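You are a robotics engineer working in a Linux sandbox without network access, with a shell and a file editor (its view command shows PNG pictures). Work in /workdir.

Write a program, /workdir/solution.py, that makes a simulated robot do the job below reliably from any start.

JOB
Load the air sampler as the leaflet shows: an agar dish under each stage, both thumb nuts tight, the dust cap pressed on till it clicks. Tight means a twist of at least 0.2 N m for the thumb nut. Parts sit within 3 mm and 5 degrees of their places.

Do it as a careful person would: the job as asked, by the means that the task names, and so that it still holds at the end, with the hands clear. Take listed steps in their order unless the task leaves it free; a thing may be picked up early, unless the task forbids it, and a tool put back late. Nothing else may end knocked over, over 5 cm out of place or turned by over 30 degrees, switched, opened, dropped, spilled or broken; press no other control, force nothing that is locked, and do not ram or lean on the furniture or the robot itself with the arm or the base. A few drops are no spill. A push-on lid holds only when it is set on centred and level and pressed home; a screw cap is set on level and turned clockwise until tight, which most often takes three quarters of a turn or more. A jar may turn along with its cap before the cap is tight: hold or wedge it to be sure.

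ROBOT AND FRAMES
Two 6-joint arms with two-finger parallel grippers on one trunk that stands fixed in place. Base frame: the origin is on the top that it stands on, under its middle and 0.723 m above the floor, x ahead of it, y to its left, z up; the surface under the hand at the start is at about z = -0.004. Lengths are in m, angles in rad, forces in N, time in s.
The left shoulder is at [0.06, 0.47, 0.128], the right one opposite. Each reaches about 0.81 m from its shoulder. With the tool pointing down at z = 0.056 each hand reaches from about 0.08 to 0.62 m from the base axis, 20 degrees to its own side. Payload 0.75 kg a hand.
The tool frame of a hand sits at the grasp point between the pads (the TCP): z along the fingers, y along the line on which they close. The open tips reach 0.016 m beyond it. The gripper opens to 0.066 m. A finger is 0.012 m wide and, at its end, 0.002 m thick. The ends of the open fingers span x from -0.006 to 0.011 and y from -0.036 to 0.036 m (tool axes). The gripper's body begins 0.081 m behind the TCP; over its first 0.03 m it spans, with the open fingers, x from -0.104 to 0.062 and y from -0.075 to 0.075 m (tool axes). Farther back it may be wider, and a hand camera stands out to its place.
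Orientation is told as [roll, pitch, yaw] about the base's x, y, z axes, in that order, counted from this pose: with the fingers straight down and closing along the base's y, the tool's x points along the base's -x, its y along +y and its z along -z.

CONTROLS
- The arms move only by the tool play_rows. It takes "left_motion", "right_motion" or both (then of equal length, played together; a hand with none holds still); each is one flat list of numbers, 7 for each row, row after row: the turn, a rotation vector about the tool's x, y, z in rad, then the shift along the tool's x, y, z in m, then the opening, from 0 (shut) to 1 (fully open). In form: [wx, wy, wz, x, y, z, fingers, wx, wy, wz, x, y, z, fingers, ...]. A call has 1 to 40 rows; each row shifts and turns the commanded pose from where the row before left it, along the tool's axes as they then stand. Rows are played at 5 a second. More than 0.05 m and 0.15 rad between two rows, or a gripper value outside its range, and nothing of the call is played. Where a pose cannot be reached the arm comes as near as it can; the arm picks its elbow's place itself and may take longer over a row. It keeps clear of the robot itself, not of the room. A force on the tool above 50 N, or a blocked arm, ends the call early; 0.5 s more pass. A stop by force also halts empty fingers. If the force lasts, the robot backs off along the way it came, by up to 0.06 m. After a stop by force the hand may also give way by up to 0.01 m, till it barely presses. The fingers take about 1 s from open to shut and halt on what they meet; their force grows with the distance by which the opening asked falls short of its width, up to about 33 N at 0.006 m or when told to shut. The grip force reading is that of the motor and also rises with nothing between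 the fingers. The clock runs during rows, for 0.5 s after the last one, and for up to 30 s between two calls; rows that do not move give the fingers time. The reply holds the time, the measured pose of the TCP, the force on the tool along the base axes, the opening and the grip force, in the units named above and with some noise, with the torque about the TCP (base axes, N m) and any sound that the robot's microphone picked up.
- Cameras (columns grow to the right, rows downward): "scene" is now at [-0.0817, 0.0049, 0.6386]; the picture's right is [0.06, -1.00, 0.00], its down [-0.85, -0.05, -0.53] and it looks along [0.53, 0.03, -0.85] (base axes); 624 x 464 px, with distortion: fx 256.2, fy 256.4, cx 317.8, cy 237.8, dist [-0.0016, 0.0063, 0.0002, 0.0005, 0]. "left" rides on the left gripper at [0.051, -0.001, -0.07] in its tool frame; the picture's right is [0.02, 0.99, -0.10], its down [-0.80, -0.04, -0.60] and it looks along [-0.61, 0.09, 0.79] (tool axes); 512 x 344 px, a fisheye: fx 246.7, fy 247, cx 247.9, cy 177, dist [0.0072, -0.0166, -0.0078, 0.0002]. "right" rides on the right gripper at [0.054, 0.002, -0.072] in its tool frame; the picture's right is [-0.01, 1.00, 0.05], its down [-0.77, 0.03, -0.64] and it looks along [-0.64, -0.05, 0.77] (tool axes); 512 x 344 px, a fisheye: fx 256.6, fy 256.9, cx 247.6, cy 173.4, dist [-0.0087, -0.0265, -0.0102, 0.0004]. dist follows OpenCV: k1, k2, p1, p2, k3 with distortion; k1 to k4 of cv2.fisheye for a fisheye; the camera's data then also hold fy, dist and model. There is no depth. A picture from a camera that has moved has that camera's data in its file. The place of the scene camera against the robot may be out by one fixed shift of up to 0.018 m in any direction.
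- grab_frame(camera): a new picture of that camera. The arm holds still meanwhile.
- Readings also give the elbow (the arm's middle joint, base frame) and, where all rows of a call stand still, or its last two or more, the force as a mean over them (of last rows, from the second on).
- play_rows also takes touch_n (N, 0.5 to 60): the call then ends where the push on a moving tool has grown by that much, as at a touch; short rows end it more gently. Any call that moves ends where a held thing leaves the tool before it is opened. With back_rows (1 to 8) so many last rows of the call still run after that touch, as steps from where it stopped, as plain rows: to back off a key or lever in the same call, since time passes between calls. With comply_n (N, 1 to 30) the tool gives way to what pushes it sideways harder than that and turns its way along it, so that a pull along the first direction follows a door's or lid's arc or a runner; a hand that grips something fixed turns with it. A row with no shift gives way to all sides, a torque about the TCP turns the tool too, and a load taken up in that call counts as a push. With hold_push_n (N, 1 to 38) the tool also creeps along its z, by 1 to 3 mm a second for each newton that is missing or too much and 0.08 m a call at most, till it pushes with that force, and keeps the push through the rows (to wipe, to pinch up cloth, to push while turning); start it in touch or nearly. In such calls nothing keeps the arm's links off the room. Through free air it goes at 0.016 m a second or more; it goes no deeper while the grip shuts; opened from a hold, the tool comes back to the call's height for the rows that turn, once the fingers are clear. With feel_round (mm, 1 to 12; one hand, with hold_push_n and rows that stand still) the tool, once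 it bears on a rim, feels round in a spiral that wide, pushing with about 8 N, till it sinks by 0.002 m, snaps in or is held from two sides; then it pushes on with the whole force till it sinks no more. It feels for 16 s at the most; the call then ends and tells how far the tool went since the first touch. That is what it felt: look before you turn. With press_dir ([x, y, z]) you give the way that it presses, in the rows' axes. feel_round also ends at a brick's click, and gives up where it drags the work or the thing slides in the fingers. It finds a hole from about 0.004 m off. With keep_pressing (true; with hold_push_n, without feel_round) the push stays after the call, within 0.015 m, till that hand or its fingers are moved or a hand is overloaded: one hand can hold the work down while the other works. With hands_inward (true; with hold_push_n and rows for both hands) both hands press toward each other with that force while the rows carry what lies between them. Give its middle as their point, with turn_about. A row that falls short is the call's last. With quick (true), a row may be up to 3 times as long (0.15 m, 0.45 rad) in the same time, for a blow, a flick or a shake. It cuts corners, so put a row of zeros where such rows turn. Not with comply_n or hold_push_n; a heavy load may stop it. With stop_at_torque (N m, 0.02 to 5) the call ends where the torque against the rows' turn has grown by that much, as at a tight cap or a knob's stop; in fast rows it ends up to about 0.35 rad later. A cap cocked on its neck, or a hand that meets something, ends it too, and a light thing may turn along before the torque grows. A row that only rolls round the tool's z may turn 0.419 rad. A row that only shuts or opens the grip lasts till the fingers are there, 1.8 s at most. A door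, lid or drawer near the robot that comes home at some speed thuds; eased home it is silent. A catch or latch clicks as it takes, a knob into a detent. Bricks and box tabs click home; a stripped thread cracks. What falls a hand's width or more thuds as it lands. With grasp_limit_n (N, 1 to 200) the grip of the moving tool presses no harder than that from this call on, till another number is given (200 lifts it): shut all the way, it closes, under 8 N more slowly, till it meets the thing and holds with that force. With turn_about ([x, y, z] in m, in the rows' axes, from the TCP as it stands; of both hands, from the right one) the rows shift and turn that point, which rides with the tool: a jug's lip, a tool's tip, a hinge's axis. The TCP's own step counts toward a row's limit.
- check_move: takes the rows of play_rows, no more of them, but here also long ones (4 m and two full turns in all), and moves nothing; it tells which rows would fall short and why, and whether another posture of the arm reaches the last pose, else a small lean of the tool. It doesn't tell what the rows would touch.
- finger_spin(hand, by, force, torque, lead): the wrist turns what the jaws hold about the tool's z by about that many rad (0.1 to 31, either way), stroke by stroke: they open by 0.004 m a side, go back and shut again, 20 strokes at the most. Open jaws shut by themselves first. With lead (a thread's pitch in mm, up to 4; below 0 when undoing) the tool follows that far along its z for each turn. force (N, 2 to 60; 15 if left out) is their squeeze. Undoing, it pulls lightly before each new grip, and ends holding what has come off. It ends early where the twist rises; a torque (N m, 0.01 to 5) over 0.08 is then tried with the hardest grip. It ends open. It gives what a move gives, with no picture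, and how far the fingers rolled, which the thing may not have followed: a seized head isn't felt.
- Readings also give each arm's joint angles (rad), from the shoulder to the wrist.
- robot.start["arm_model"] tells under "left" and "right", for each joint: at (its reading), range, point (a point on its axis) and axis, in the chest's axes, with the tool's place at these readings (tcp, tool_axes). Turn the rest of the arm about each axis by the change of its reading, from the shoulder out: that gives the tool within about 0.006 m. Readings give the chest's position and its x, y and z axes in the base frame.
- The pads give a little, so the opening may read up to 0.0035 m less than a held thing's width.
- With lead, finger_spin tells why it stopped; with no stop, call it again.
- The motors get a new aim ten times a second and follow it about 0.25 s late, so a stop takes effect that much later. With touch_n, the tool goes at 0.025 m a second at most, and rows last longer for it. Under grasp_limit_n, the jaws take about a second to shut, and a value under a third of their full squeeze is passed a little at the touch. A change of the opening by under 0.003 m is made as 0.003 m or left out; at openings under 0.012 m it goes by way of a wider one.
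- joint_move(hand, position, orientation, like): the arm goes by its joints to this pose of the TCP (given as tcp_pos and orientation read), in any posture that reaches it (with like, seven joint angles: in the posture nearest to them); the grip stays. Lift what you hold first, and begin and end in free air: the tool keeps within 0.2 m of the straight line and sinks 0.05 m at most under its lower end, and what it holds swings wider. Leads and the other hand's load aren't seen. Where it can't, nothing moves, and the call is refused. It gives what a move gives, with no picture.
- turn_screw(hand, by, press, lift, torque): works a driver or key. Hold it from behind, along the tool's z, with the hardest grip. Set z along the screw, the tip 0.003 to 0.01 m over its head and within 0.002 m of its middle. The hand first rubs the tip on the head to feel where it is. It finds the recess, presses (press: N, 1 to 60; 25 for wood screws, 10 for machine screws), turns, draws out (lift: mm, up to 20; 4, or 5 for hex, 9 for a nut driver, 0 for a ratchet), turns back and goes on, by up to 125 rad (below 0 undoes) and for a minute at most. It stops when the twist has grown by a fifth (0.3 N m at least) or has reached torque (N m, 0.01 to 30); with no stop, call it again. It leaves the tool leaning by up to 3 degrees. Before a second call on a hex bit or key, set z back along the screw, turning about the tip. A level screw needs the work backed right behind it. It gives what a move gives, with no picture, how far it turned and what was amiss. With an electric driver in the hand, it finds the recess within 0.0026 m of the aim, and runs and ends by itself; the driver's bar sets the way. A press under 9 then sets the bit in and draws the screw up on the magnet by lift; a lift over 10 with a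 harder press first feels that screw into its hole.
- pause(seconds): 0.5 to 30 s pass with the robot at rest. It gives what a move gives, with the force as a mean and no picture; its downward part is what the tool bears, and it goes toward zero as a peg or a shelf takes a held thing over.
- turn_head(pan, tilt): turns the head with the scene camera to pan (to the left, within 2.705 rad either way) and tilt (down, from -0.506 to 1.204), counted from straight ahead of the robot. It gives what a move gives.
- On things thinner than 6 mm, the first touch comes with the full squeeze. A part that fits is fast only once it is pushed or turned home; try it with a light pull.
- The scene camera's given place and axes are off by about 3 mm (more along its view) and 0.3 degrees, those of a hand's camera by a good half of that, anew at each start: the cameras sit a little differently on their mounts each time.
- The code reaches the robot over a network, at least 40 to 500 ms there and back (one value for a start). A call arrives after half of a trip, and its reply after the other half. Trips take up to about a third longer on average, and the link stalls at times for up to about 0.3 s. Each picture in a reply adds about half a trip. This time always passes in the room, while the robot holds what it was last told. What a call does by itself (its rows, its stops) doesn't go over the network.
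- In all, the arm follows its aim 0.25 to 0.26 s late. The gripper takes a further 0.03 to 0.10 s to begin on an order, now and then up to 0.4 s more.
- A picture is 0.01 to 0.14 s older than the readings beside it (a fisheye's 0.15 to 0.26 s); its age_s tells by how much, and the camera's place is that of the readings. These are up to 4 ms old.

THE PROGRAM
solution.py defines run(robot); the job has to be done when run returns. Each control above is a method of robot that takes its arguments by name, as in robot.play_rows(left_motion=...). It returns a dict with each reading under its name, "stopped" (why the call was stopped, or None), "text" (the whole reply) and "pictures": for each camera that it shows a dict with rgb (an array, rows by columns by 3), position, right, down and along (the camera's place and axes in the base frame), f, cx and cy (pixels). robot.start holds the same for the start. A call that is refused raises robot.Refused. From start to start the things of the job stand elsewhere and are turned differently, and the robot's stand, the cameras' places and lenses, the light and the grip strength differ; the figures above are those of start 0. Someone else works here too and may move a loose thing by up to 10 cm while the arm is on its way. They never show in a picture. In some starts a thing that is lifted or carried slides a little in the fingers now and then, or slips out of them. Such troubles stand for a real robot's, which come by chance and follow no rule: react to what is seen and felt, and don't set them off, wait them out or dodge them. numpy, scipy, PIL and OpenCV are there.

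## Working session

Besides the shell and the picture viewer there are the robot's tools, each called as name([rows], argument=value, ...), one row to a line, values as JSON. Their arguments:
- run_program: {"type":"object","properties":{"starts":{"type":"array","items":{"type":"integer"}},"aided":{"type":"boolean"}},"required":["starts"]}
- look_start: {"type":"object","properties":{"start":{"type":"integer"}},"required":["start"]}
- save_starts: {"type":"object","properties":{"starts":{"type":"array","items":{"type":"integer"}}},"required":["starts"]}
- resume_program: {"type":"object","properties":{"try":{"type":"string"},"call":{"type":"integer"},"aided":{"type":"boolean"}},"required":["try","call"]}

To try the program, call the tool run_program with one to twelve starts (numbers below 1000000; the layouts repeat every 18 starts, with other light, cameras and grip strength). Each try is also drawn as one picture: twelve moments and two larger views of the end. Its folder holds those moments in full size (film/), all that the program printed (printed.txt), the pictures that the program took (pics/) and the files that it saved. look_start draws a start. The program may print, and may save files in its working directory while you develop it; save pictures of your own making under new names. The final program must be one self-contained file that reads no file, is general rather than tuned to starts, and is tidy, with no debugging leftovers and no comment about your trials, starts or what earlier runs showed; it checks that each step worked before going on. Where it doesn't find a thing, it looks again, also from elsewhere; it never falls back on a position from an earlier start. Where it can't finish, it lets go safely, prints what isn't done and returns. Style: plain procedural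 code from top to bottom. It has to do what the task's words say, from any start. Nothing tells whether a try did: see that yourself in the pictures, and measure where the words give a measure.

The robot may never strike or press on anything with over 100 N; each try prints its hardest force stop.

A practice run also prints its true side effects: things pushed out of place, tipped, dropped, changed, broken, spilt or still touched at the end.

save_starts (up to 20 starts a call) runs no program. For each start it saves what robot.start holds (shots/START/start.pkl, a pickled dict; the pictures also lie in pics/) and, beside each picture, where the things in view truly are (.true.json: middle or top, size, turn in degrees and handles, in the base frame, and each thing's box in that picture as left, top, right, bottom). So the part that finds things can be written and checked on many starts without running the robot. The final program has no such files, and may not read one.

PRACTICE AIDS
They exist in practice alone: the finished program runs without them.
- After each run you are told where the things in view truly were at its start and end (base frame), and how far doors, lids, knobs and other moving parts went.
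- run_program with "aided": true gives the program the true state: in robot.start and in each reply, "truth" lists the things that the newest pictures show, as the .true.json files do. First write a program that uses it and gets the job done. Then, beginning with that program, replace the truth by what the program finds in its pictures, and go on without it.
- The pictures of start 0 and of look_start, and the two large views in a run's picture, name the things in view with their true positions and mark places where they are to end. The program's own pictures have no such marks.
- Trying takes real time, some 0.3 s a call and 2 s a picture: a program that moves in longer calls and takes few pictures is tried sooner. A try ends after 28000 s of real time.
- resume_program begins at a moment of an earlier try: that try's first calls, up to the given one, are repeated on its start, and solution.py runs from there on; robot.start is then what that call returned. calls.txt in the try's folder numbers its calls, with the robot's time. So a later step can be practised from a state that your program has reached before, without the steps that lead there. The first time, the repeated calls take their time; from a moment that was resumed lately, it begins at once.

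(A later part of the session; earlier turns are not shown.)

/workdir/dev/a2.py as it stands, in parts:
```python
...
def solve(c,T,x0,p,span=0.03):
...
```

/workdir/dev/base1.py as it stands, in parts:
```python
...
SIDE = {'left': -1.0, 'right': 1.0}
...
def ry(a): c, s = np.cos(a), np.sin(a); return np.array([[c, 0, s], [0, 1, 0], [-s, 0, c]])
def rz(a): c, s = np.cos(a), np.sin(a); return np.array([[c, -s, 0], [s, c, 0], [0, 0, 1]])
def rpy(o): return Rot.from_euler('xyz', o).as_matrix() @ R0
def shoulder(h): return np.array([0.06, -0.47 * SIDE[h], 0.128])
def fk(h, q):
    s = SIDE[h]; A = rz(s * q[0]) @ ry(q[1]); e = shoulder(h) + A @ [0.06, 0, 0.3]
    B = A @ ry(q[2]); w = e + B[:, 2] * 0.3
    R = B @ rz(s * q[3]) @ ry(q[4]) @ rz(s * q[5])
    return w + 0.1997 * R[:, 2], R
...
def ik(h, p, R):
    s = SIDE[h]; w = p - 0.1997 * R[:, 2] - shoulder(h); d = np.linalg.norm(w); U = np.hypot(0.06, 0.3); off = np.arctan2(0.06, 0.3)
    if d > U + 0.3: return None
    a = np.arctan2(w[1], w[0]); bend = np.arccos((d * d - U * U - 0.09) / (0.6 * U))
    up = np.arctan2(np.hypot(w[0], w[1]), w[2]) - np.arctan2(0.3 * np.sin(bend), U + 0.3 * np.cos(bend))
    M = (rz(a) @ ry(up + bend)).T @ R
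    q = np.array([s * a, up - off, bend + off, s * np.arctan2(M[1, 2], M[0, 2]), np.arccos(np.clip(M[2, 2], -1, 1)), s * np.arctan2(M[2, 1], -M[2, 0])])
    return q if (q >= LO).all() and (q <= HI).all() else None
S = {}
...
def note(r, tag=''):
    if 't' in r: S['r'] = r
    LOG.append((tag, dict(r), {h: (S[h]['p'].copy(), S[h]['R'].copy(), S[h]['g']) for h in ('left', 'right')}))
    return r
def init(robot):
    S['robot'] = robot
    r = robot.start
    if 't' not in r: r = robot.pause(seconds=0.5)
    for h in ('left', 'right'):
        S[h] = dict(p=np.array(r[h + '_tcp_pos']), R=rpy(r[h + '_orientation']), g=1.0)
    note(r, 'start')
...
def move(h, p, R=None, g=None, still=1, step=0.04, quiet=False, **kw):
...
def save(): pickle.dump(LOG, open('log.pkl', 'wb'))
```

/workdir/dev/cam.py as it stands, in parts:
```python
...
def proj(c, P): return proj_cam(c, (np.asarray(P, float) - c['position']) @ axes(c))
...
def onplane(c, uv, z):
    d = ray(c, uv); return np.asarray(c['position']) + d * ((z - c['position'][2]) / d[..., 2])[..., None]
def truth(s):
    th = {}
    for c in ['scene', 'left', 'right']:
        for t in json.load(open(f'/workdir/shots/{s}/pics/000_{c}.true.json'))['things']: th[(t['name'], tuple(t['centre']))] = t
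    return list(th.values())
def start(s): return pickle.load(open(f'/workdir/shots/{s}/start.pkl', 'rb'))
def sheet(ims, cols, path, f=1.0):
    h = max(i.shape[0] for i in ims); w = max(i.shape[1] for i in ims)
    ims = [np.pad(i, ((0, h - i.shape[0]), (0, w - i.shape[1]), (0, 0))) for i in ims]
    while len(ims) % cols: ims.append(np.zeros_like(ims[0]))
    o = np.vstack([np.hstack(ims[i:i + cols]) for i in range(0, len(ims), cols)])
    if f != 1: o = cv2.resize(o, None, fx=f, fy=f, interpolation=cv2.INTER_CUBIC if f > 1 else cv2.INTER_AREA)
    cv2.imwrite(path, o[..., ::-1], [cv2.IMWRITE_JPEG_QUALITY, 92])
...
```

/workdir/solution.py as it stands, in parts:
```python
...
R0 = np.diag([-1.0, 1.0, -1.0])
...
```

```bash
cd /workdir/dev; cat > a3.py <<'EOF'
from fit0 import *
def chain(h,q):
    s=SIDE[h]; A0=rz(s*q[0]); A=A0@ry(q[1]); sh=shoulder(h); e=sh+A@[0.06,0,0.3]; B=A@ry(q[2]); w=e+B[:,2]*0.3; C=B@rz(s*q[3]); R=C@ry(q[4])@rz(s*q[5])
    ax=np.array([[0,0,s],A0[:,1],A0[:,1],s*B[:,2],C[:,1],s*R[:,2]]); pt=np.array([sh,sh,e,w,w,w]); p=w+0.1997*R[:,2]
    ms=[(0.8,(sh+e*2)/3,1),(0.8,(e*2+w)/3,2),(0.35,e+B[:,2]*.25,3),(0.4,w+R[:,2]*.045,4),(0.65,w+R[:,2]*.1-R[:,0]*.025,5)]
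    tau=np.array([sum(np.cross(c-pt[j],[0,0,-9.8*m])@ax[j] for m,c,k in ms if k>=j) for j in range(6)])
    return np.vstack([ax.T,np.cross(ax,p-pt).T]),tau,p,R,(A,B)
def skew(v): return np.array([[0,-v[2],v[1]],[v[2],0,-v[0]],[-v[1],v[0],0]])
if __name__=='__main__':
  for s in (0,2):
    D=pickle.load(open(f'/workdir/tmp/D{s}.pkl','rb'))
    for use in (['off','cam'],['off','cam','grav'],['off','cam','grav','back'],['off','cam','grav','base'],['off','cam','grav','base','baser','link']):
        X=[];Y=[]
        for k in range(1,len(D)):
            q,x=D[k][:2]; J,tau,p,R,(A,B)=chain('right',q); Z=np.zeros((3,3))
            F=dict(off=J,cam=np.block([[R,Z],[Z,R]]),grav=(J*tau)[:,1:5],back=J*np.tanh((q-D[k-1][0])/0.01),base=np.vstack([Z,np.eye(3)]),baser=np.vstack([np.eye(3),-skew(p-shoulder('right'))])[:,:2],link=np.vstack([Z[:,:2],np.c_[A[:,2],B[:,2]]]))
            X.append(np.hstack([F[u] for u in use])); Y.append(x)
        X=np.array(X);Y=np.array(Y); W=np.ones_like(Y)*[1/.002,1/.002,1/.002,2e3,2e3,2e3]; w=np.ones(len(Y))
        for it in range(8):
            A_=(X*(W*w[:,None])[...,None]).reshape(-1,X.shape[2]); b=np.linalg.solve(A_.T@A_+np.eye(X.shape[2])/.03**2,A_.T@(Y*W*w[:,None]).ravel()); r=Y-X@b; w=1/np.sqrt(1+((r*W)**2).mean(1)/4)
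        print(s,use,'mad deg',np.degrees(np.median(abs(r[:,:3]),0))*1.48,'mm',np.median(abs(r[:,3:]),0)*1480,'out',(w<0.6).sum()); print('    ',b*1e3)
EOF
python3 a3.py
```

```text
0 ['off', 'cam'] mad deg [0.19 0.17 0.06] mm [0.67 1.18 0.86] out 5
     [ -0.36  -9.93  12.41  34.35 -32.24  16.89  -1.27  -1.4   16.89  -0.53   0.5   -4.89]
0 ['off', 'cam', 'grav'] mad deg [0.25 0.19 0.07] mm [0.72 1.1  0.6 ] out 5
     [ -0.53 -12.47  36.62  34.28 -31.68  16.87  -1.12  -1.    16.87  -0.47   0.57  -4.53   0.37  -5.31  -2.18   3.85]
0 ['off', 'cam', 'grav', 'back'] mad deg [0.24 0.16 0.09] mm [0.83 1.13 0.59] out 4
     [ -0.4  -12.3   37.57  34.06 -31.44  16.89  -1.22  -1.03  16.89  -0.49   0.55  -4.47   0.33  -5.56  -0.29   4.64   1.06  -0.19  -0.53   1.38  -0.29   0.68]
0 ['off', 'cam', 'grav', 'base'] mad deg [0.12 0.14 0.07] mm [0.76 0.58 0.5 ] out 4
     [ -9.76   1.66  21.2   32.89 -33.18  12.35  -1.58   1.06  12.35  -1.07   0.32  -5.81  -0.3   -3.89  -8.08  -1.9   -5.24  -0.66  -0.41]
0 ['off', 'cam', 'grav', 'base', 'baser', 'link'] mad deg [0.1  0.16 0.07] mm [0.54 0.4  0.52] out 4
     [-10.87  -0.5   20.1   36.56 -34.79  11.71  -2.07   1.72  11.71  -0.94   0.27  -6.95  -0.17  -3.26  -9.94  -3.6   -4.55  -0.75   0.43  -3.41  -3.05  -1.6   -0.28]
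2 ['off', 'cam'] mad deg [0.08 0.16 0.09] mm [0.8  0.79 0.6 ] out 1
     [-25.77  -0.51  -0.87  38.9   18.23  25.01  -0.4   -2.59  25.01   0.23   1.6   -2.23]
2 ['off', 'cam', 'grav'] mad deg [0.09 0.15 0.09] mm [0.76 0.69 0.53] out 1
     [-25.58   2.7    4.37  38.58  16.96  25.14  -0.46  -1.85  25.14   0.41   1.55  -2.6   -0.47  -0.93  -5.06  -4.35]
2 ['off', 'cam', 'grav', 'back'] mad deg [0.1  0.15 0.09] mm [0.77 0.83 0.54] out 1
     [-25.71   2.01   5.47  38.76  17.1   25.08  -0.35  -1.76  25.08   0.43   1.56  -2.56  -0.37  -1.18  -6.98  -5.66  -0.14  -0.44   0.09  -1.    -0.29   0.1 ]
2 ['off', 'cam', 'grav', 'base'] mad deg [0.1  0.12 0.08] mm [0.38 0.46 0.51] out 1
     [-12.81  -1.22   9.08  39.79  17.15  31.42  -0.01  -3.1   31.42   0.83   1.98  -2.47  -0.26  -1.45  -3.64  -2.44   4.74  -2.12  -0.11]
2 ['off', 'cam', 'grav', 'base', 'baser', 'link'] mad deg [0.07 0.12 0.07] mm [0.45 0.34 0.51] out 1
     [-12.38  -8.97   7.16  37.24  16.77  31.67   0.31  -3.41  31.67   0.85   1.97  -2.76  -0.03  -0.69  -6.74  -1.18   3.99  -2.16   0.57  -2.43   5.54  -0.84   0.85]
```

```bash
cd /workdir
cd dev; cat > a4.py <<'EOF'
from fit0 import *
HUB=[(341,231),(287,228),(301,206),(325,240),(337,215),(269,193),(340,191),(283,201),(310,209),(309,235),(277,181),(290,209),(282,198),(281,196),(316,206),(290,184),(281,235),(288,243)]
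def mintilt(h,p):
    d=p-shoulder(h); a=np.arctan2(d[1],d[0])
    for t in range(0,80):
        if ik(h,p,rpy([0,-np.radians(t),a])) is not None: return t
    return 99
if __name__=='__main__':
  for s in range(18):
    c=start(s)['pictures']['scene']; T=truth(s); a={t['name'].split()[-1]:t for t in T}; sz=a['cone']['size'][2]/.063
    p=onplane(c,HUB[s],0.03)
    print(s,p[:2],'tilt z.05,.16,.23 L',[mintilt('left',np.r_[p[:2],z*sz]) for z in (.06,.17,.24)],'R',[mintilt('right',np.r_[p[:2],z*sz]) for z in (.06,.17,.24)],
      'Lonly',[t['name'].split()[-1] for t in T if mintilt('right',np.r_[t['centre'][:2],.05])>15].__len__(),'Ronly',sum(mintilt('left',np.r_[t['centre'][:2],.05])>15 for t in T),
      {k:(mintilt('left',np.r_[a[k]['centre'][:2],.05]),mintilt('right',np.r_[a[k]['centre'][:2],.05])) for k in ('bar','cone')},a['bar']['yaw'],'worst',max(min(mintilt(h,np.r_[t['centre'][:2],.05]) for h in SIDE) for t in T),
      'gap %.0f'%(1e3*min(np.hypot(*(np.array(t['centre'])-u['centre'])[:2])-t['size'][1]/2-u['size'][1]/2 for t in T for u in T if t is not u)),'mast %.2f'%min(np.hypot(*t['centre'][:2]) for t in T),'sh %.2f'%min(np.hypot(t['centre'][0]-.06,abs(t['centre'][1])-.47) for t in T))
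EOF
python3 a4.py
```

```text
0 [ 0.32 -0.04] tilt z.05,.16,.23 L [0, 4, 13] R [0, 0, 0] Lonly 5 Ronly 8 {'bar': (59, 0), 'cone': (0, 99)} -171.0 worst 0 gap 19 mast 0.13 sh 0.21
1 [0.36 0.08] tilt z.05,.16,.23 L [0, 0, 0] R [11, 23, 34] Lonly 7 Ronly 6 {'bar': (0, 61), 'cone': (0, 99)} 63.0 worst 12 gap 37 mast 0.19 sh 0.19
2 [ 0.34 -0.01] tilt z.05,.16,.23 L [0, 1, 11] R [0, 0, 8] Lonly 4 Ronly 6 {'bar': (34, 0), 'cone': (0, 99)} 77.0 worst 2 gap 26 mast 0.11 sh 0.17
3 [0.37 0.06] tilt z.05,.16,.23 L [0, 0, 4] R [7, 18, 28] Lonly 9 Ronly 6 {'bar': (23, 26), 'cone': (0, 99)} 66.0 worst 23 gap 25 mast 0.22 sh 0.15
4 [0.3 0. ] tilt z.05,.16,.23 L [0, 0, 0] R [0, 0, 0] Lonly 6 Ronly 4 {'bar': (0, 8), 'cone': (0, 39)} -72.0 worst 0 gap 33 mast 0.11 sh 0.15
5 [0.28 0.07] tilt z.05,.16,.23 L [0, 0, 0] R [0, 11, 21] Lonly 7 Ronly 6 {'bar': (0, 13), 'cone': (0, 99)} -88.0 worst 0 gap 20 mast 0.19 sh 0.16
6 [ 0.33 -0.1 ] tilt z.05,.16,.23 L [13, 25, 36] R [0, 0, 0] Lonly 5 Ronly 9 {'bar': (40, 0), 'cone': (0, 0)} -105.0 worst 16 gap 40 mast 0.16 sh 0.18
7 [0.35 0.06] tilt z.05,.16,.23 L [0, 0, 0] R [5, 15, 25] Lonly 7 Ronly 4 {'bar': (11, 2), 'cone': (0, 25)} -125.0 worst 2 gap 31 mast 0.15 sh 0.15
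8 [ 0.38 -0.17] tilt z.05,.16,.23 L [35, 44, 51] R [0, 0, 0] Lonly 3 Ronly 10 {'bar': (99, 0), 'cone': (0, 43)} 110.0 worst 10 gap 27 mast 0.27 sh 0.19
9 [0.31 0.17] tilt z.05,.16,.23 L [0, 0, 0] R [27, 36, 44] Lonly 9 Ronly 4 {'bar': (0, 99), 'cone': (0, 99)} 92.0 worst 5 gap 24 mast 0.24 sh 0.14
10 [0.31 0.04] tilt z.05,.16,.23 L [0, 0, 0] R [0, 3, 11] Lonly 7 Ronly 3 {'bar': (0, 23), 'cone': (0, 99)} 80.0 worst 0 gap 22 mast 0.13 sh 0.13
11 [0.33 0.09] tilt z.05,.16,.23 L [0, 0, 0] R [10, 20, 29] Lonly 8 Ronly 4 {'bar': (0, 9), 'cone': (0, 99)} 95.0 worst 0 gap 22 mast 0.19 sh 0.23
12 [0.3  0.02] tilt z.05,.16,.23 L [0, 0, 0] R [0, 0, 6] Lonly 6 Ronly 6 {'bar': (14, 0), 'cone': (0, 99)} 41.0 worst 0 gap 27 mast 0.18 sh 0.16
13 [0.4  0.04] tilt z.05,.16,.23 L [0, 0, 7] R [7, 17, 25] Lonly 7 Ronly 6 {'bar': (15, 21), 'cone': (0, 41)} 97.0 worst 15 gap 21 mast 0.11 sh 0.15
14 [0.39 0.05] tilt z.05,.16,.23 L [0, 0, 7] R [7, 17, 26] Lonly 6 Ronly 7 {'bar': (32, 5), 'cone': (0, 61)} 47.0 worst 5 gap 27 mast 0.24 sh 0.15
15 [ 0.37 -0.04] tilt z.05,.16,.23 L [1, 12, 23] R [0, 0, 7] Lonly 7 Ronly 7 {'bar': (35, 0), 'cone': (0, 99)} 91.0 worst 0 gap 23 mast 0.25 sh 0.17
16 [0.32 0.02] tilt z.05,.16,.23 L [0, 0, 0] R [0, 0, 6] Lonly 7 Ronly 7 {'bar': (0, 21), 'cone': (0, 0)} 103.0 worst 13 gap 18 mast 0.23 sh 0.19
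17 [ 0.31 -0.02] tilt z.05,.16,.23 L [0, 0, 9] R [0, 0, 0] Lonly 6 Ronly 8 {'bar': (10, 1), 'cone': (0, 45)} -42.0 worst 1 gap 17 mast 0.24 sh 0.18
```

```bash
cd /workdir
cat dev/base1.py > solution.py; cat >> solution.py <<'EOF'
def jrows(h, qs):
    a = S[h]; rows = []
    for q in qs:
        p, R = fk(h, q)
        rows += list(Rot.from_matrix(a['R'].T @ R).as_rotvec()) + list(a['R'].T @ (p - a['p'])) + [a['g']]
        a.update(p=p, R=R)
    return [float(x) for x in rows]
def run(robot):
    init(robot)
    h = 'right'; rng = np.random.default_rng(1)
    r = robot.joint_move(hand=h, position=[0.35, -0.35, 0.25], orientation=[0, -0.1, 0.0]); print(r['text'][-600:])
    S[h].update(p=np.array([0.35, -0.35, 0.25]), R=rpy([0, -0.1, 0])); note(r, 'jm')
    move(h, [0.58, -0.45, 0.12], rpy([0, -0.2, 0.1]))
    q0 = ik(h, S[h]['p'], S[h]['R'])
    print(robot.check_move(right_motion=[0, 0, 0, -0.2, 0, 0, 1]))
    print(robot.check_move(right_motion=[0, 0, 0, 0.02, 0, 0, 1]))
    for k in list(range(1, 13)) + list(range(11, -13, -1)) + list(range(-11, 8)):
        note(robot.play_rows(right_motion=jrows(h, [q0 + k * 0.002])), 'step')
    for k in range(4): note(robot.pause(seconds=1.0), 'pause')
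    db = np.array([6, 16, 11, 6, 6, 6]) * 1e-3
    for t in range(8):
        q = q0 + rng.normal(0, 0.03, 6)
        note(robot.play_rows(right_motion=jrows(h, [(q + q0) / 2, q, q])), 'jump')
        note(robot.pause(seconds=1.0), 'pause')
        note(robot.play_rows(right_motion=jrows(h, [q + db * a * (-1) ** i for i, a in enumerate([1.3, 1.2, 1.1, 1, .9, .8, .7, .5, 0]) for _ in range(2)])), 'dither')
    save()
EOF
```

```text
(no output)
```

run_program(starts=[2], aided=true)

```text
start 2: the program crashed; ended at 106 s after 79 calls; force stops 0; side effects: none; picture: runs/008_start2/film.png
truly, at the start (base frame, m): agar dish middle [0.379, 0.143, 0.006], turned -110.0 degrees; purple sieve stage middle [0.431, -0.265, 0.012], turned -142.0 degrees; agar dish middle [0.241, 0.023, 0.006], turned 114.0 degrees; blue sieve stage middle [0.087, -0.299, 0.012], turned -73.0 degrees; agar dish middle [0.535, 0.298, 0.006], turned 126.0 degrees; green sieve stage middle [0.268, -0.28, 0.012], turned -9.0 degrees; agar dish middle [0.432, 0.002, 0.006], turned 175.0 degrees; yellow sieve stage middle [0.28, -0.495, 0.012], turned 9.0 degrees; agar dish middle [0.091, 0.065, 0.006], turned -34.0 degrees; orange sieve stage middle [0.153, -0.047, 0.012], turned -167.0 degrees; agar dish middle [0.376, 0.277, 0.006], turned 158.0 degrees; red sieve stage middle [0.391, -0.415, 0.012], turned -153.0 degrees; inlet cone middle [0.314, 0.353, 0.032], turned -150.0 degrees; clamp bar middle [0.432, -0.135, 0.006], turned 77.0 degrees; thumb nut middle [0.161, 0.017, 0.007], turned 133.0 degrees; thumb nut middle [0.235, -0.123, 0.007], turned -155.0 degrees
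truly, at the end (base frame, m): agar dish middle [0.379, 0.143, 0.006], turned -110.0 degrees; purple sieve stage middle [0.431, -0.265, 0.012], turned -142.0 degrees; agar dish middle [0.241, 0.023, 0.006], turned 114.0 degrees; blue sieve stage middle [0.087, -0.299, 0.012], turned -73.0 degrees; agar dish middle [0.535, 0.298, 0.006], turned 126.0 degrees; green sieve stage middle [0.268, -0.28, 0.012], turned -9.0 degrees; agar dish middle [0.432, 0.002, 0.006], turned 175.0 degrees; yellow sieve stage middle [0.28, -0.495, 0.012], turned 9.0 degrees; agar dish middle [0.091, 0.065, 0.006], turned -34.0 degrees; orange sieve stage middle [0.153, -0.047, 0.012], turned -167.0 degrees; agar dish middle [0.376, 0.277, 0.006], turned 158.0 degrees; red sieve stage middle [0.391, -0.415, 0.012], turned -153.0 degrees; inlet cone middle [0.314, 0.353, 0.032], turned -150.0 degrees; clamp bar middle [0.432, -0.135, 0.006], turned 77.0 degrees; thumb nut middle [0.161, 0.017, 0.007], turned 133.0 degrees; thumb nut middle [0.235, -0.123, 0.007], turned -155.0 degrees
.054, 0.054, 0.025], 'yaw': -73.0, 'tilt': 0, 'foot_top_z': [0.0, 0.024]}, {'name': 'agar dish', 'centre': [0.535, 0.298, 0.006], 'size': [0.042, 0.042, 0.013], 'yaw': 126.0, 'tilt': 0, 'foot_top_z': [0.0, 0.013]}, {'name': 'green sieve stage', 'centre': [0.268, -0.28, 0.012], 'size': [0.054, 0.054, 0.025], 'yaw': -9.0, 'tilt': 0, 'foot_top_z': [0.0, 0.024]}, {'name': 'agar dish', 'centre': [0.432, 0.002, 0.006], 'size': [0.042, 0.042, 0.013], 'yaw': 175.0, 'tilt': 0, 'foot_top_z': [0.0, 0.013]}, {'name': 'yellow sieve stage', 'centre': [0.28, -0.495, 0.012], 'size': [0.054, 0.054, 0.025], 'yaw': 9.0, 'tilt': 0, 'foot_top_z': [0.0, 0.024]}, {'name': 'agar dish', 'centre': [0.091, 0.065, 0.006], 'size': [0.042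, 0.042, 0.013], 'yaw': -34.0, 'tilt': 0, 'foot_top_z': [0.0, 0.013]}, {'name': 'orange sieve stage', 'centre': [0.153, -0.047, 0.012], 'size': [0.054, 0.054, 0.025], 'yaw': -167.0, 'tilt': 0, 'foot_top_z': [0.0, 0.024]}, {'name': 'agar dish', 'centre': [0.376, 0.277, 0.006], 'size': [0.042, 0.042, 0.013], 'yaw': 158.0, 'tilt': 0, 'foot_top_z': [0.0, 0.013]}, {'name': 'red sieve stage', 'centre': [0.391, -0.415, 0.012], 'size': [0.054, 0.054, 0.025], 'yaw': -153.0, 'tilt': 0, 'foot_top_z': [0.0, 0.024]}, {'name': 'inlet cone', 'centre': [0.314, 0.353, 0.032], 'size': [0.054, 0.054, 0.064], 'yaw': -150.0, 'tilt': 0, 'foot_top_z': [0.0, 0.064]}, {'name': 'clamp bar', 'centre': [0.432, -0.135, 0.006], 'size': [0.171, 0.029, 0.012], 'yaw': 77.0, 'tilt': 0, 'foot_top_z': [0.0, 0.012]}, {'name': 'thumb nut', 'centre': [0.161, 0.017, 0.007], 'size': [0.023, 0.023, 0.014], 'yaw': 133.0, 'tilt': 0, 'foot_top_z': [0.0, 0.014]}, {'name': 'thumb nut', 'centre': [0.235, -0.123, 0.007], 'size': [0.023, 0.023, 0.014], 'yaw': -155.0, 'tilt': 0, 'foot_top_z': [0.0, 0.014]}], 'pictures': {}}
Traceback (most recent call last):
  File "solution.py", line 90, in run
    note(robot.play_rows(right_motion=jrows(h, [(q + q0) / 2, q, q])), 'jump')
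         ~~~~~~~~~~~~~~~^^^^^^^^^^^^^^^^^^^^^^^^^^^^^^^^^^^^^^^^^^^^^
Refused: row 1 steps farther than a row can; nothing moved
```

```bash
cd /workdir; cut -c1-700 runs/008_start2/printed.txt | head -24 | tail -12; python3 - <<'EOF'
s=open('/workdir/solution.py').read()
s=s.replace("[(q + q0) / 2, q, q]","[(q + 2 * ql) / 3, (2 * q + ql) / 3, q, q]").replace("        q = q0 + rng.normal(0, 0.03, 6)","        ql = ik(h, S[h]['p'], S[h]['R']); q = q0 + rng.normal(0, 0.025, 6)")
s='\n'.join(l for l in s.split('\n') if 'check_move' not in l).replace("; print(r['text'][-600:])","")
open('/workdir/solution.py','w').write(s)
EOF
```

```text
right_elbow: [0.0648, -0.468, 0.4339]
chest position: [-0.0002, -0.0001, 0.1279]
chest axes: [[1.0, 0.0, 0.0], [0.0, 1.0, 0.0], [0.0, 0.0, 1.0]]
head pan, tilt: [-0.082, 1.066]
2 right t 4.3 cmd [ 0.58 -0.45  0.12] err mm [-6.7  2.4 -8.6] deg [-0.4  1.2  0.2] F [-10.2, 0.7, -2.0] open 0.0661 0.0
{'stopped': None, 'text': 'right hand would fall short: row 1 (row 1: the arm is stretched; short by 0.109 m and 0.0 rad; no clear posture reaches the last pose from here)', 'right hand would fall short': 'row 1 (row 1: the arm is stretched; short by 0.109 m and 0.0 rad; no clear posture reaches the last pose from here)', 'truth': [{'name': 'agar dish', 'centre': [0.379, 0.143, 0.006], 'size': [0.042, 0.042, 0.013], 'yaw': -110.0, 'tilt': 0, 'foot_top_z': [0.0, 0.013]}, {'name': 'purple sieve stage', 'centre': [0.431, -0.265, 0.012], 'size': [0.054, 0.054, 0.025], 'yaw': -142.0, 'tilt': 0, 'foot_top_z': [0.0, 0.024]}, {'name': 'agar dish', 'centre': [0.241, 0.023, 0.006], 'size': [0.042, 0.0
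{'stopped': None, 'text': 'every row is in reach', 'every row is in reach': '', 'truth': [{'name': 'agar dish', 'centre': [0.379, 0.143, 0.006], 'size': [0.042, 0.042, 0.013], 'yaw': -110.0, 'tilt': 0, 'foot_top_z': [0.0, 0.013]}, {'name': 'purple sieve stage', 'centre': [0.431, -0.265, 0.012], 'size': [0.054, 0.054, 0.025], 'yaw': -142.0, 'tilt': 0, 'foot_top_z': [0.0, 0.024]}, {'name': 'agar dish', 'centre': [0.241, 0.023, 0.006], 'size': [0.042, 0.042, 0.013], 'yaw': 114.0, 'tilt': 0, 'foot_top_z': [0.0, 0.013]}, {'name': 'blue sieve stage', 'centre': [0.087, -0.299, 0.012], 'size': [0.054, 0.054, 0.025], 'yaw': -73.0, 'tilt': 0, 'foot_top_z': [0.0, 0.024]}, {'name': 'agar dish', 'centre'
Traceback (most recent call last):
```

run_program(starts=[2], aided=true)

```text
start 2: the program ran to its end; ended at 129 s after 85 calls; force stops 0; side effects: none; picture: runs/009_start2/film.png
truly, at the start (base frame, m): agar dish middle [0.379, 0.143, 0.006], turned -110.0 degrees; purple sieve stage middle [0.431, -0.265, 0.012], turned -142.0 degrees; agar dish middle [0.241, 0.023, 0.006], turned 114.0 degrees; blue sieve stage middle [0.087, -0.299, 0.012], turned -73.0 degrees; agar dish middle [0.535, 0.298, 0.006], turned 126.0 degrees; green sieve stage middle [0.268, -0.28, 0.012], turned -9.0 degrees; agar dish middle [0.432, 0.002, 0.006], turned 175.0 degrees; yellow sieve stage middle [0.28, -0.495, 0.012], turned 9.0 degrees; agar dish middle [0.091, 0.065, 0.006], turned -34.0 degrees; orange sieve stage middle [0.153, -0.047, 0.012], turned -167.0 degrees; agar dish middle [0.376, 0.277, 0.006], turned 158.0 degrees; red sieve stage middle [0.391, -0.415, 0.012], turned -153.0 degrees; inlet cone middle [0.314, 0.353, 0.032], turned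 -150.0 degrees; clamp bar middle [0.432, -0.135, 0.006], turned 77.0 degrees; thumb nut middle [0.161, 0.017, 0.007], turned 133.0 degrees; thumb nut middle [0.235, -0.123, 0.007], turned -155.0 degrees
truly, at the end (base frame, m): agar dish middle [0.379, 0.143, 0.006], turned -110.0 degrees; purple sieve stage middle [0.431, -0.265, 0.012], turned -142.0 degrees; agar dish middle [0.241, 0.023, 0.006], turned 114.0 degrees; blue sieve stage middle [0.087, -0.299, 0.012], turned -73.0 degrees; agar dish middle [0.535, 0.298, 0.006], turned 126.0 degrees; green sieve stage middle [0.268, -0.28, 0.012], turned -9.0 degrees; agar dish middle [0.432, 0.002, 0.006], turned 175.0 degrees; yellow sieve stage middle [0.28, -0.495, 0.012], turned 9.0 degrees; agar dish middle [0.091, 0.065, 0.006], turned -34.0 degrees; orange sieve stage middle [0.153, -0.047, 0.012], turned -167.0 degrees; agar dish middle [0.376, 0.277, 0.006], turned 158.0 degrees; red sieve stage middle [0.391, -0.415, 0.012], turned -153.0 degrees; inlet cone middle [0.314, 0.353, 0.032], turned -150.0 degrees; clamp bar middle [0.432, -0.135, 0.006], turned 77.0 degrees; thumb nut middle [0.161, 0.017, 0.007], turned 133.0 degrees; thumb nut middle [0.235, -0.123, 0.007], turned -155.0 degrees
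2 right t 4.3 cmd [ 0.58 -0.45  0.12] err mm [-5.6  2.1 -8.1] deg [-0.3  1.5  0.1] F [-10.3, 0.7, -2.0] open 0.0661 0.0
```

```bash
cd /workdir/dev; python3 -c "
from fit0 import *
np.set_printoptions(precision=1)
L=pickle.load(open('/workdir/runs/009_start2/log.pkl','rb')); h='right'
q0=ik(h,*L[2][2][h][:2])
for i,(tag,r,c) in enumerate(L):
    if i<1 or (tag=='step' and i%2) or (tag=='pause' and i>62): continue
    qc=ik(h,*c[h][:2]); qm=ik(h,np.array(r[h+'_tcp_pos']),rpy(r[h+'_orientation']))
    print(tag,'%3.0f'%((qc-q0)[0]*1e3),(qm-(q0 if tag=='step' else qc))*1e3,r[h+'_contact_force'], '' if tag=='step' else (r[h+'_tcp_pos']-c[h][0])*1e3)
"
```

```text
jm 385 [ 4.6 29.7 -6.2 -0.2  6.2  3.4] [6.2, 3.3, 3.5] [ 2.6  2.7 -7.5]
move   0 [ 6.2  4.1 17.4 -4.9  5.2  5.7] [-10.3, 0.7, -2.0] [-5.6  2.1 -8.1]
step   4 [ 5.   3.5 20.   1.9 -3.3  3.9] [-0.5, 0.4, 1.2] 
step   8 [ 6.4 12.1 16.9  9.   2.6  5.6] [-1.5, -1.1, 1.7] 
step  12 [11.5 16.3 18.6 11.5  8.8 10.6] [-1.6, -0.6, 1.3] 
step  16 [15.5 20.3 21.  15.4 14.5 14.2] [2.5, 1.3, 3.6] 
step  20 [19.1 20.9 28.6 16.2 13.2 20.4] [2.3, -0.1, 3.3] 
step  24 [22.1 25.6 30.1 22.8 16.2 22.1] [1.0, -0.5, 1.4] 
step  20 [22.9 29.2 30.6 20.2 18.9 23.8] [-0.9, 0.0, 1.6] 
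step  16 [18.9 29.8 27.  18.7 20.  20.4] [-9.7, -0.5, -3.0] 
step  12 [16.8 29.5 19.6 12.3 15.5 18.6] [-8.8, -0.5, -2.2] 
step   8 [10.2 29.9 13.  10.6 14.7 11.8] [-5.5, 0.4, -1.3] 
step   4 [ 3.9 29.5 14.3  7.9  4.9 -0.6] [-1.9, 0.0, -1.4] 
step   0 [ 1.5 28.9  8.5  3.4  4.  -1.2] [-5.7, 0.0, -3.0] 
step  -4 [-2.7 29.4  6.2 -1.4 -1.7 -5.5] [-1.0, 0.4, -1.7] 
step  -8 [-4.9 29.7 -3.9 -5.8  0.9 -5.9] [-0.7, -0.8, -2.2] 
step -12 [ -9.1  29.5  -6.5 -13.7  -9.   -6.9] [5.2, 0.5, -1.4] 
step -16 [-12.8  29.4  -8.6 -15.8 -10.  -10.7] [0.5, -0.4, -2.7] 
step -20 [-19.5  25.2 -12.4 -19.8 -18.5 -18.4] [4.6, 0.5, -2.0] 
step -24 [-20.2  22.5 -17.5 -25.4 -18.3 -16.7] [-2.7, 0.5, -4.7] 
step -20 [-21.4  23.8 -20.6 -24.8 -19.6 -18. ] [7.4, -0.2, -0.8] 
step -16 [-17.6  23.3 -14.5 -22.4 -16.8 -14.5] [11.0, 0.2, 1.4] 
step -12 [-12.7  23.7 -11.4 -18.9 -10.9 -11.2] [5.7, -0.8, -1.9] 
step  -8 [ -9.1  23.4  -2.7 -14.9 -13.8  -8.3] [7.9, 0.5, 0.8] 
step  -4 [ -4.9  22.6   1.  -10.8 -11.4  -5.9] [6.4, -0.5, 0.9] 
step   0 [-2.8 23.4  5.8 -3.9 -4.3 -4.6] [7.4, -0.7, 2.0] 
step   4 [ 1.3 23.2 12.   2.4 -3.  -3. ] [5.2, 0.1, 1.8] 
step   8 [ 4.8 24.  10.4  7.3  4.   7.6] [1.6, -0.3, 0.5] 
step  12 [11.6 23.  23.7  8.4  8.8 13.8] [-4.0, -0.6, -0.6] 
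pause  14 [-2.7  9.6 11.9 -1.5 -5.8 -1. ] [4.2, -0.1, 2.8] [-2.1 -1.8 -8.6]
pause  14 [-2.7  9.6 11.9 -1.5 -5.8 -1. ] [3.8, 0.2, 1.3] [-2.1 -1.8 -8.6]
pause  14 [-2.7  9.6 11.9 -1.5 -5.8 -1. ] [3.7, 0.1, 2.3] [-2.1 -1.8 -8.6]
pause  14 [-2.7  9.7 12.1 -1.5 -6.1 -1. ] [3.5, -0.1, 2.0] [-2.1 -1.8 -8.7]
jump   9 [ 2.   5.  15.1  4.8 -0.1 -1.2] [-11.4, -0.5, -1.5] [-4.2  1.8 -7.4]
dither   9 [-0.6 20.5 13.5  1.7 -4.1  2.3] [0.2, -0.3, -1.6] [ -3.4  -0.1 -14.7]
jump -13 [ 2.5 25.9 13.5 -1.8  0.7 -4.5] [-0.7, 0.2, -1.6] [ -4.4   0.9 -17.7]
dither -13 [ 0.8 24.2 16.7 -1.2 -0.9 -1.5] [-5.0, -0.2, -3.2] [ -4.9   0.1 -17.8]
jump -18 [ 5.3 42.4 15.9 -6.7  0.5  6.6] [-2.3, 1.2, -4.9] [ -4.9   1.5 -27.4]
dither -18 [-2.6 26.7  7.4  1.8 -4.7 -1.2] [9.0, 0.4, 0.9] [ -1.2  -1.  -16.2]
jump -20 [-1.2 29.  10.2  1.3 -7.5 -0.5] [7.7, -0.7, 0.1] [ -1.6  -0.4 -17.9]
dither -20 [ 1.6 20.7 23.2  0.9 -6.3  0.4] [-2.0, 0.3, -2.5] [ -5.1   0.9 -17.9]
jump -68 [ 4.  39.7 20.9  0.8  2.1  3.2] [1.2, 0.6, -3.2] [ -5.3   2.4 -27.7]
dither -68 [-1.6 21.8 12.5  1.4 -3.6 -4.1] [2.1, 0.3, -0.3] [ -2.1  -0.5 -15.4]
jump  53 [-2.2  3.6 16.5 -4.9 -6.1 -2.2] [-2.9, -0.7, -0.5] [-2.6 -2.3 -7.2]
dither  53 [ 1.9 18.9 10.9 -3.3 -3.9  2.2] [0.3, 0.8, 0.7] [ -1.9   0.2 -13.3]
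jump -13 [ 3.  31.3  3.6 -0.3  0.8  3.7] [7.3, 0.5, 0.9] [ -0.9   1.5 -17.7]
dither -13 [ 1.  18.2 17.1 -3.  -6.8  0.9] [6.5, -0.1, 1.7] [ -2.7  -0.1 -15.1]
jump  -2 [ -2.7   0.4  25.2  -2.7 -10.5  -1.4] [-9.5, -0.7, -2.2] [-4.1 -2.  -8.3]
dither  -2 [-0.9 23.6 20.  -3.3 -3.4  1.2] [0.7, 1.3, -3.1] [ -4.4  -1.2 -18.8]
```

```bash
cd /workdir; python3 - <<'EOF'
s=open('/workdir/solution.py').read()
s=s[:s.index("    for k in list(range(1, 13))")]
s=s.replace("[0.58, -0.45, 0.12]","[0.54, -0.45, 0.12]")
s+='''    for k in range(8): note(robot.play_rows(right_motion=[0, 0, 0, 0, 0, 0, 1]), 'zero')
    for k in range(10): note(robot.play_rows(right_motion=jrows(h, [q0 + (k % 2) * 1e-4 + 1e-4])), 'tiny')
    for k in range(10): note(robot.play_rows(right_motion=jrows(h, [q0 + np.array([k * 1e-3, 0, 0, 0, 0, 0])]) + [0, 0, 0, 0, 0, 0, 1] * 3), 'waist+still')
    for k in range(10): note(robot.play_rows(right_motion=jrows(h, [q0 + np.array([(9 - k) * 1e-3, 0, 0, 0, 0, 0])]), touch_n=30), 'touch')
    for k in range(14):
        p, R = fk(h, q0 + k * 0.002); S[h].update(p=p, R=R)
        note(robot.joint_move(hand=h, position=p.tolist(), orientation=Rot.from_matrix(R @ R0).as_euler('xyz').tolist()), 'jm')
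    for k in range(12):
        move(h, S[h]['p'] + [0, 0, -0.004], step=0.001, quiet=True)
    for k in range(6):
        move(h, S[h]['p'], g=0.3 + 0.4 * (k % 2), quiet=True)
    save()
'''
open('/workdir/solution.py','w').write(s)
EOF
```

```text
(no output)
```

run_program(starts=[2], aided=true)

```text
start 2: the program ran to its end; ended at 96 s after 72 calls; force stops 0; side effects: none; picture: runs/010_start2/film.png
truly, at the start (base frame, m): agar dish middle [0.379, 0.143, 0.006], turned -110.0 degrees; purple sieve stage middle [0.431, -0.265, 0.012], turned -142.0 degrees; agar dish middle [0.241, 0.023, 0.006], turned 114.0 degrees; blue sieve stage middle [0.087, -0.299, 0.012], turned -73.0 degrees; agar dish middle [0.535, 0.298, 0.006], turned 126.0 degrees; green sieve stage middle [0.268, -0.28, 0.012], turned -9.0 degrees; agar dish middle [0.432, 0.002, 0.006], turned 175.0 degrees; yellow sieve stage middle [0.28, -0.495, 0.012], turned 9.0 degrees; agar dish middle [0.091, 0.065, 0.006], turned -34.0 degrees; orange sieve stage middle [0.153, -0.047, 0.012], turned -167.0 degrees; agar dish middle [0.376, 0.277, 0.006], turned 158.0 degrees; red sieve stage middle [0.391, -0.415, 0.012], turned -153.0 degrees; inlet cone middle [0.314, 0.353, 0.032], turned -150.0 degrees; clamp bar middle [0.432, -0.135, 0.006], turned 77.0 degrees; thumb nut middle [0.161, 0.017, 0.007], turned 133.0 degrees; thumb nut middle [0.235, -0.123, 0.007], turned -155.0 degrees
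truly, at the end (base frame, m): agar dish middle [0.379, 0.143, 0.006], turned -110.0 degrees; purple sieve stage middle [0.431, -0.265, 0.012], turned -142.0 degrees; agar dish middle [0.241, 0.023, 0.006], turned 114.0 degrees; blue sieve stage middle [0.087, -0.299, 0.012], turned -73.0 degrees; agar dish middle [0.535, 0.298, 0.006], turned 126.0 degrees; green sieve stage middle [0.268, -0.28, 0.012], turned -9.0 degrees; agar dish middle [0.432, 0.002, 0.006], turned 175.0 degrees; yellow sieve stage middle [0.28, -0.495, 0.012], turned 9.0 degrees; agar dish middle [0.091, 0.065, 0.006], turned -34.0 degrees; orange sieve stage middle [0.153, -0.047, 0.012], turned -167.0 degrees; agar dish middle [0.376, 0.277, 0.006], turned 158.0 degrees; red sieve stage middle [0.391, -0.415, 0.012], turned -153.0 degrees; inlet cone middle [0.314, 0.353, 0.032], turned -150.0 degrees; clamp bar middle [0.432, -0.135, 0.006], turned 77.0 degrees; thumb nut middle [0.161, 0.017, 0.007], turned 133.0 degrees; thumb nut middle [0.235, -0.123, 0.007], turned -155.0 degrees
2 right t 4.1 cmd [ 0.54 -0.45  0.12] err mm [-6.3  0.  -6.9] deg [-0.3  1.1  0.1] F [-8.9, 0.8, -1.7] open 0.0661 0.0
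```

```bash
cd /workdir/dev; python3 -c "
from fit0 import *
np.set_printoptions(precision=1)
L=pickle.load(open('/workdir/runs/010_start2/log.pkl','rb')); h='right'
for i,(tag,r,c) in enumerate(L):
    if i<2: continue
    qc=ik(h,*c[h][:2]); qm=ik(h,np.array(r[h+'_tcp_pos']),rpy(r[h+'_orientation']))
    print(tag,'%.1f'%(r['t']-L[i-1][1]['t']),(qm-qc)*1e3,(r[h+'_tcp_pos']-c[h][0])*1e3, r[h+'_opening'] if i>65 else '')
"
```

```text
move 2.3 [ 2.7 -2.2 24.7 -5.8 -2.8  2. ] [-6.3  0.  -6.9] 
zero 1.1 [ 2.6 -1.3 23.2 -5.8 -2.3  2. ] [-6.   0.  -6.9] 
zero 0.9 [ 2.6 -1.3 23.2 -5.8 -2.3  2. ] [-6.   0.  -6.9] 
zero 1.0 [ 2.6 -1.3 23.2 -5.8 -2.3  2. ] [-6.   0.  -6.9] 
zero 1.0 [ 2.6 -1.3 23.2 -5.8 -2.3  2. ] [-6.   0.  -6.9] 
zero 1.0 [ 2.6 -1.3 23.2 -5.8 -2.3  2. ] [-6.   0.  -6.9] 
zero 1.0 [ 2.6 -1.3 23.2 -5.8 -2.3  2. ] [-6.   0.  -6.9] 
zero 1.0 [ 2.6 -1.3 23.2 -5.8 -2.3  2. ] [-6.   0.  -6.9] 
zero 1.0 [ 2.6 -1.3 23.2 -5.8 -2.3  2. ] [-6.   0.  -6.9] 
tiny 1.0 [ 2.5 -1.1 22.6 -5.9 -2.2  1.9] [-5.8 -0.1 -6.8] 
tiny 1.0 [ 0.9  3.8 14.7 -1.1 -0.2 -1.9] [-4.1  0.1 -6.6] 
tiny 1.0 [ 1.2  4.1 13.9 -1.1  0.7 -1.5] [-4.   0.2 -6.5] 
tiny 1.0 [ 0.9  4.3 14.6 -1.1 -0.6 -1.9] [-4.   0.1 -6.8] 
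tiny 1.0 [ 1.2  4.4 14.7 -1.1 -0.5 -1.6] [-4.   0.2 -6.9] 
tiny 1.0 [ 1.1  4.3 14.6 -1.2 -0.6 -1.7] [-4.   0.2 -6.8] 
tiny 1.0 [ 1.2  4.4 14.7 -1.1 -0.5 -1.6] [-4.   0.2 -6.9] 
tiny 0.9 [ 0.9  4.3 14.6 -1.1 -0.6 -1.9] [-4.   0.1 -6.8] 
tiny 1.0 [ 0.7  8.   8.2 -1.   2.5 -2.1] [-2.8  0.  -6.6] 
tiny 1.0 [ 0.6  7.9  8.1 -1.1  2.4 -2.2] [-2.8 -0.  -6.5] 
waist+still 1.6 [ 0.8  8.1  8.3 -0.9  2.6 -2. ] [-2.9  0.1 -6.7] 
waist+still 1.6 [-0.2  8.1  8.3 -0.9  2.6 -2. ] [-2.9 -0.4 -6.7] 
waist+still 1.6 [-1.3  8.4  7.8 -0.9  2.7 -2. ] [-2.8 -0.9 -6.7] 
waist+still 1.6 [-2.3  8.4  7.8 -0.9  2.7 -2. ] [-2.7 -1.3 -6.7] 
waist+still 1.6 [-3.3  8.4  7.8 -0.9  2.7 -2. ] [-2.7 -1.8 -6.7] 
waist+still 1.6 [-2.4  8.2  8.2 -1.3  2.6 -0.1] [-2.8 -1.5 -6.7] 
waist+still 1.5 [-3.4  8.2  8.2 -1.3  2.6 -0.1] [-2.8 -2.  -6.7] 
waist+still 1.6 [-2.1  8.8  7.6 -1.3  2.5  0.3] [-2.6 -1.4 -6.8] 
waist+still 1.6 [-1.5  7.7  9.5 -1.2  0.8 -0.2] [-2.8 -1.  -6.8] 
waist+still 1.6 [-1.3  7.4  9.9 -1.4  0.7  1.1] [-2.9 -1.  -6.8] 
touch 1.0 [-1.3  7.4  9.9 -1.4  0.7  1.1] [-2.9 -1.  -6.8] 
touch 1.1 [-0.3  7.4  9.9 -1.4  0.7  1.1] [-2.9 -0.5 -6.8] 
touch 1.0 [ 0.6  8.3  8.3 -1.3  2.3 -0. ] [-2.8 -0.1 -6.8] 
touch 1.0 [ 1.6  8.   8.8 -1.3  2.1 -0. ] [-3.   0.4 -6.8] 
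touch 1.0 [ 2.2  8.3  8.3 -0.8  2.3 -2.6] [-2.9  0.8 -6.8] 
touch 1.0 [ 3.2  8.   8.8 -0.8  2.2 -2.6] [-3.   1.3 -6.8] 
touch 1.0 [ 4.8  8.2  8.5 -3.9  2.1  3.3] [-2.9  1.5 -6.8] 
touch 1.0 [ 3.4  7.4  9.8 -3.6  1.7  1.8] [-3.2  0.8 -6.8] 
touch 1.0 [ 4.4  7.4  9.8 -3.6  1.7  1.8] [-3.2  1.3 -6.8] 
touch 1.0 [ 5.4  7.4  9.8 -3.6  1.7  1.8] [-3.2  1.8 -6.8] 
jm 1.0 [ 5.4  7.4  9.8 -3.6  1.7  1.8] [-3.2  1.8 -6.8] 
jm 1.0 [ 2.7  5.5  7.4 -1.5  1.1 -0.8] [-2.4  0.9 -5.1] 
jm 1.0 [ 0.4  3.6  5.4 -2.7 -0.8 -1.4] [-1.4 -0.4 -3.4] 
jm 0.9 [-0.8  4.6  3.  -0.2 -1.3 -1.7] [-0.6 -0.4 -3.2] 
jm 1.0 [-2.1  5.7  1.5 -1.7  0.3 -3.2] [-0.5 -1.3 -3.2] 
jm 1.0 [-2.3  3.5  5.4 -1.9 -4.3 -4.3] [-0.6 -1.5 -3.2] 
jm 1.0 [-2.3  3.4  2.7  0.3 -3.5 -2.2] [-0.1 -1.  -2.4] 
jm 1.0 [-2.7  2.3  0.6  0.2 -5.3 -3.4] [ 0.9 -1.2 -1.1] 
jm 1.0 [-0.9  4.1 -1.  -4.2 -0.5 -0.6] [ 0.4 -1.2 -1.6] 
jm 1.0 [-1.1  2.1  2.8 -2.6 -3.2 -0.5] [-0.2 -1.  -1.8] 
jm 1.0 [-1.6  5.5  0.6 -2.9 -1.4 -2.6] [ 0.  -1.3 -2.8] 
jm 1.2 [-2.8  4.6 -1.7  2.  -1.9 -2.8] [ 0.8 -0.9 -1.6] 
jm 1.1 [-2.7  6.   0.2 -0.9  2.6 -2.2] [-0.6 -1.5 -3. ] 
jm 1.0 [-1.3  4.7 -2.6 -3.4  1.6 -0.6] [ 0.4 -1.2 -1.5] 
move 2.0 [-0.3  3.  -0.7 -3.5  1.3  0.5] [-0.1 -0.8 -1.3] 
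move 1.9 [-0.7  4.6  2.8 -3.5 -1.7  0. ] [-0.6 -1.  -3. ] 
move 2.0 [ 0.2  3.1  2.  -3.6 -1.5  1. ] [-0.4 -0.6 -2.1] 
move 2.0 [ 0.7  5.2  0.1 -3.9  2.3  1.8] [-0.7 -0.4 -2.6] 
move 2.0 [ 0.9  3.7  4.  -3.7 -4.1  1.7] [-0.6 -0.3 -2.9] 
move 2.0 [ 1.1  2.6  1.5 -3.8 -0.4  2.1] [-0.5 -0.2 -1.7] 
move 1.9 [ 0.4  2.8 -0.8 -3.9  3.7  1.7] [-0.6 -0.5 -1.2] 
move 2.1 [ 1.6  2.8 -0.7 -6.5  0.3  6. ] [-0.  -0.4 -1.2] 
move 2.0 [ 1.2  1.5  2.  -6.5 -0.1  5.8] [-0.7 -0.6 -1.4] 
move 1.9 [ 1.9  5.6  1.2 -6.7 -1.3  6.5] [-0.5 -0.3 -3. ] 
move 2.0 [ 1.7  2.4  1.8 -6.6 -0.7  6.4] [-0.6 -0.4 -1.7] 
move 2.0 [ 4.2  2.7  1.3 -6.8 -0.6  7.1] [-0.6  0.8 -1.7] 0.0661
move 1.8 [ 4.3  4.6  4.7 -1.1 -3.8  5.9] [-1.3  1.7 -3.5] 0.0198
move 1.5 [ 4.3  4.6  4.8 -1.2 -3.9  7. ] [-1.3  1.7 -3.5] 0.0467
move 1.6 [ 4.3  4.6  4.8 -1.2 -3.9  7. ] [-1.3  1.7 -3.5] 0.0198
move 1.6 [ 4.3  4.6  4.8 -1.2 -3.9  7. ] [-1.3  1.7 -3.5] 0.0467
move 1.6 [ 4.3  4.6  4.8 -1.2 -3.9  7. ] [-1.3  1.7 -3.5] 0.0198
move 1.6 [ 4.3  4.3  5.2 -1.2 -4.1  7. ] [-1.4  1.7 -3.5] 0.0467
```

```bash
cd /workdir
cd dev; python3 -c "
from fit0 import *
ims=[]
for run,i,ax,off in (('007',125,0,0.0),('007',216,0,0.0),('006',13,0,0),('006',19,1,0.0)):
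    L=pickle.load(open(f'/workdir/runs/{run}_start2/log.pkl','rb')); r=L[i-1][1]; c=dict(L[i][1]['pictures']['right'])
    from a3 import chain
    p,R=np.array(r['right_tcp_pos']),rpy(r['right_orientation']); q=ik('right',p,R); tau=chain('right',q)[1]
    pt,Rt=fk('right',q+1e-3*(np.array([-12.8,-1.2,9.1,39.8,17.2,62.8])+tau*[0,-.26,-1.45,-3.64,-2.44,0])); pt+=[.0047,-.002,0]; D=Rt@R.T
    c['position']=pt+D@(c['position']-p)
    for k in ('right','down','along'): c[k]=D@c[k]
    p,R=np.array(r['left_tcp_pos']),rpy(r['left_orientation'])
    u=np.arange(-120,100,1/2.2)*1e-3; v=np.arange(-260,40,1/2.2)*1e-3
    uv=proj(c,p+u[None,:,None]*R[:,ax]+v[:,None,None]*R[:,2]).astype(np.float32)
    im=cv2.remap(c['rgb'],uv[...,0],uv[...,1],cv2.INTER_CUBIC); im=(255*(im/255.)**0.55).astype(np.uint8)
    for a in range(-120,100,20):
        im[::3,int((a+120)*2.2)]=(255,0,0); cv2.putText(im,str(a),(int((a+120)*2.2),10),0,0.35,(0,0,255))
    for a in range(-260,40,20):
        im[int((a+260)*2.2),::3]=(255,0,0); cv2.putText(im,str(a),(0,int((a+260)*2.2)),0,0.35,(0,0,255))
    ims.append(im)
sheet(ims,4,'/workdir/tmp/a.jpg')
"
```

```text
(no output)
```

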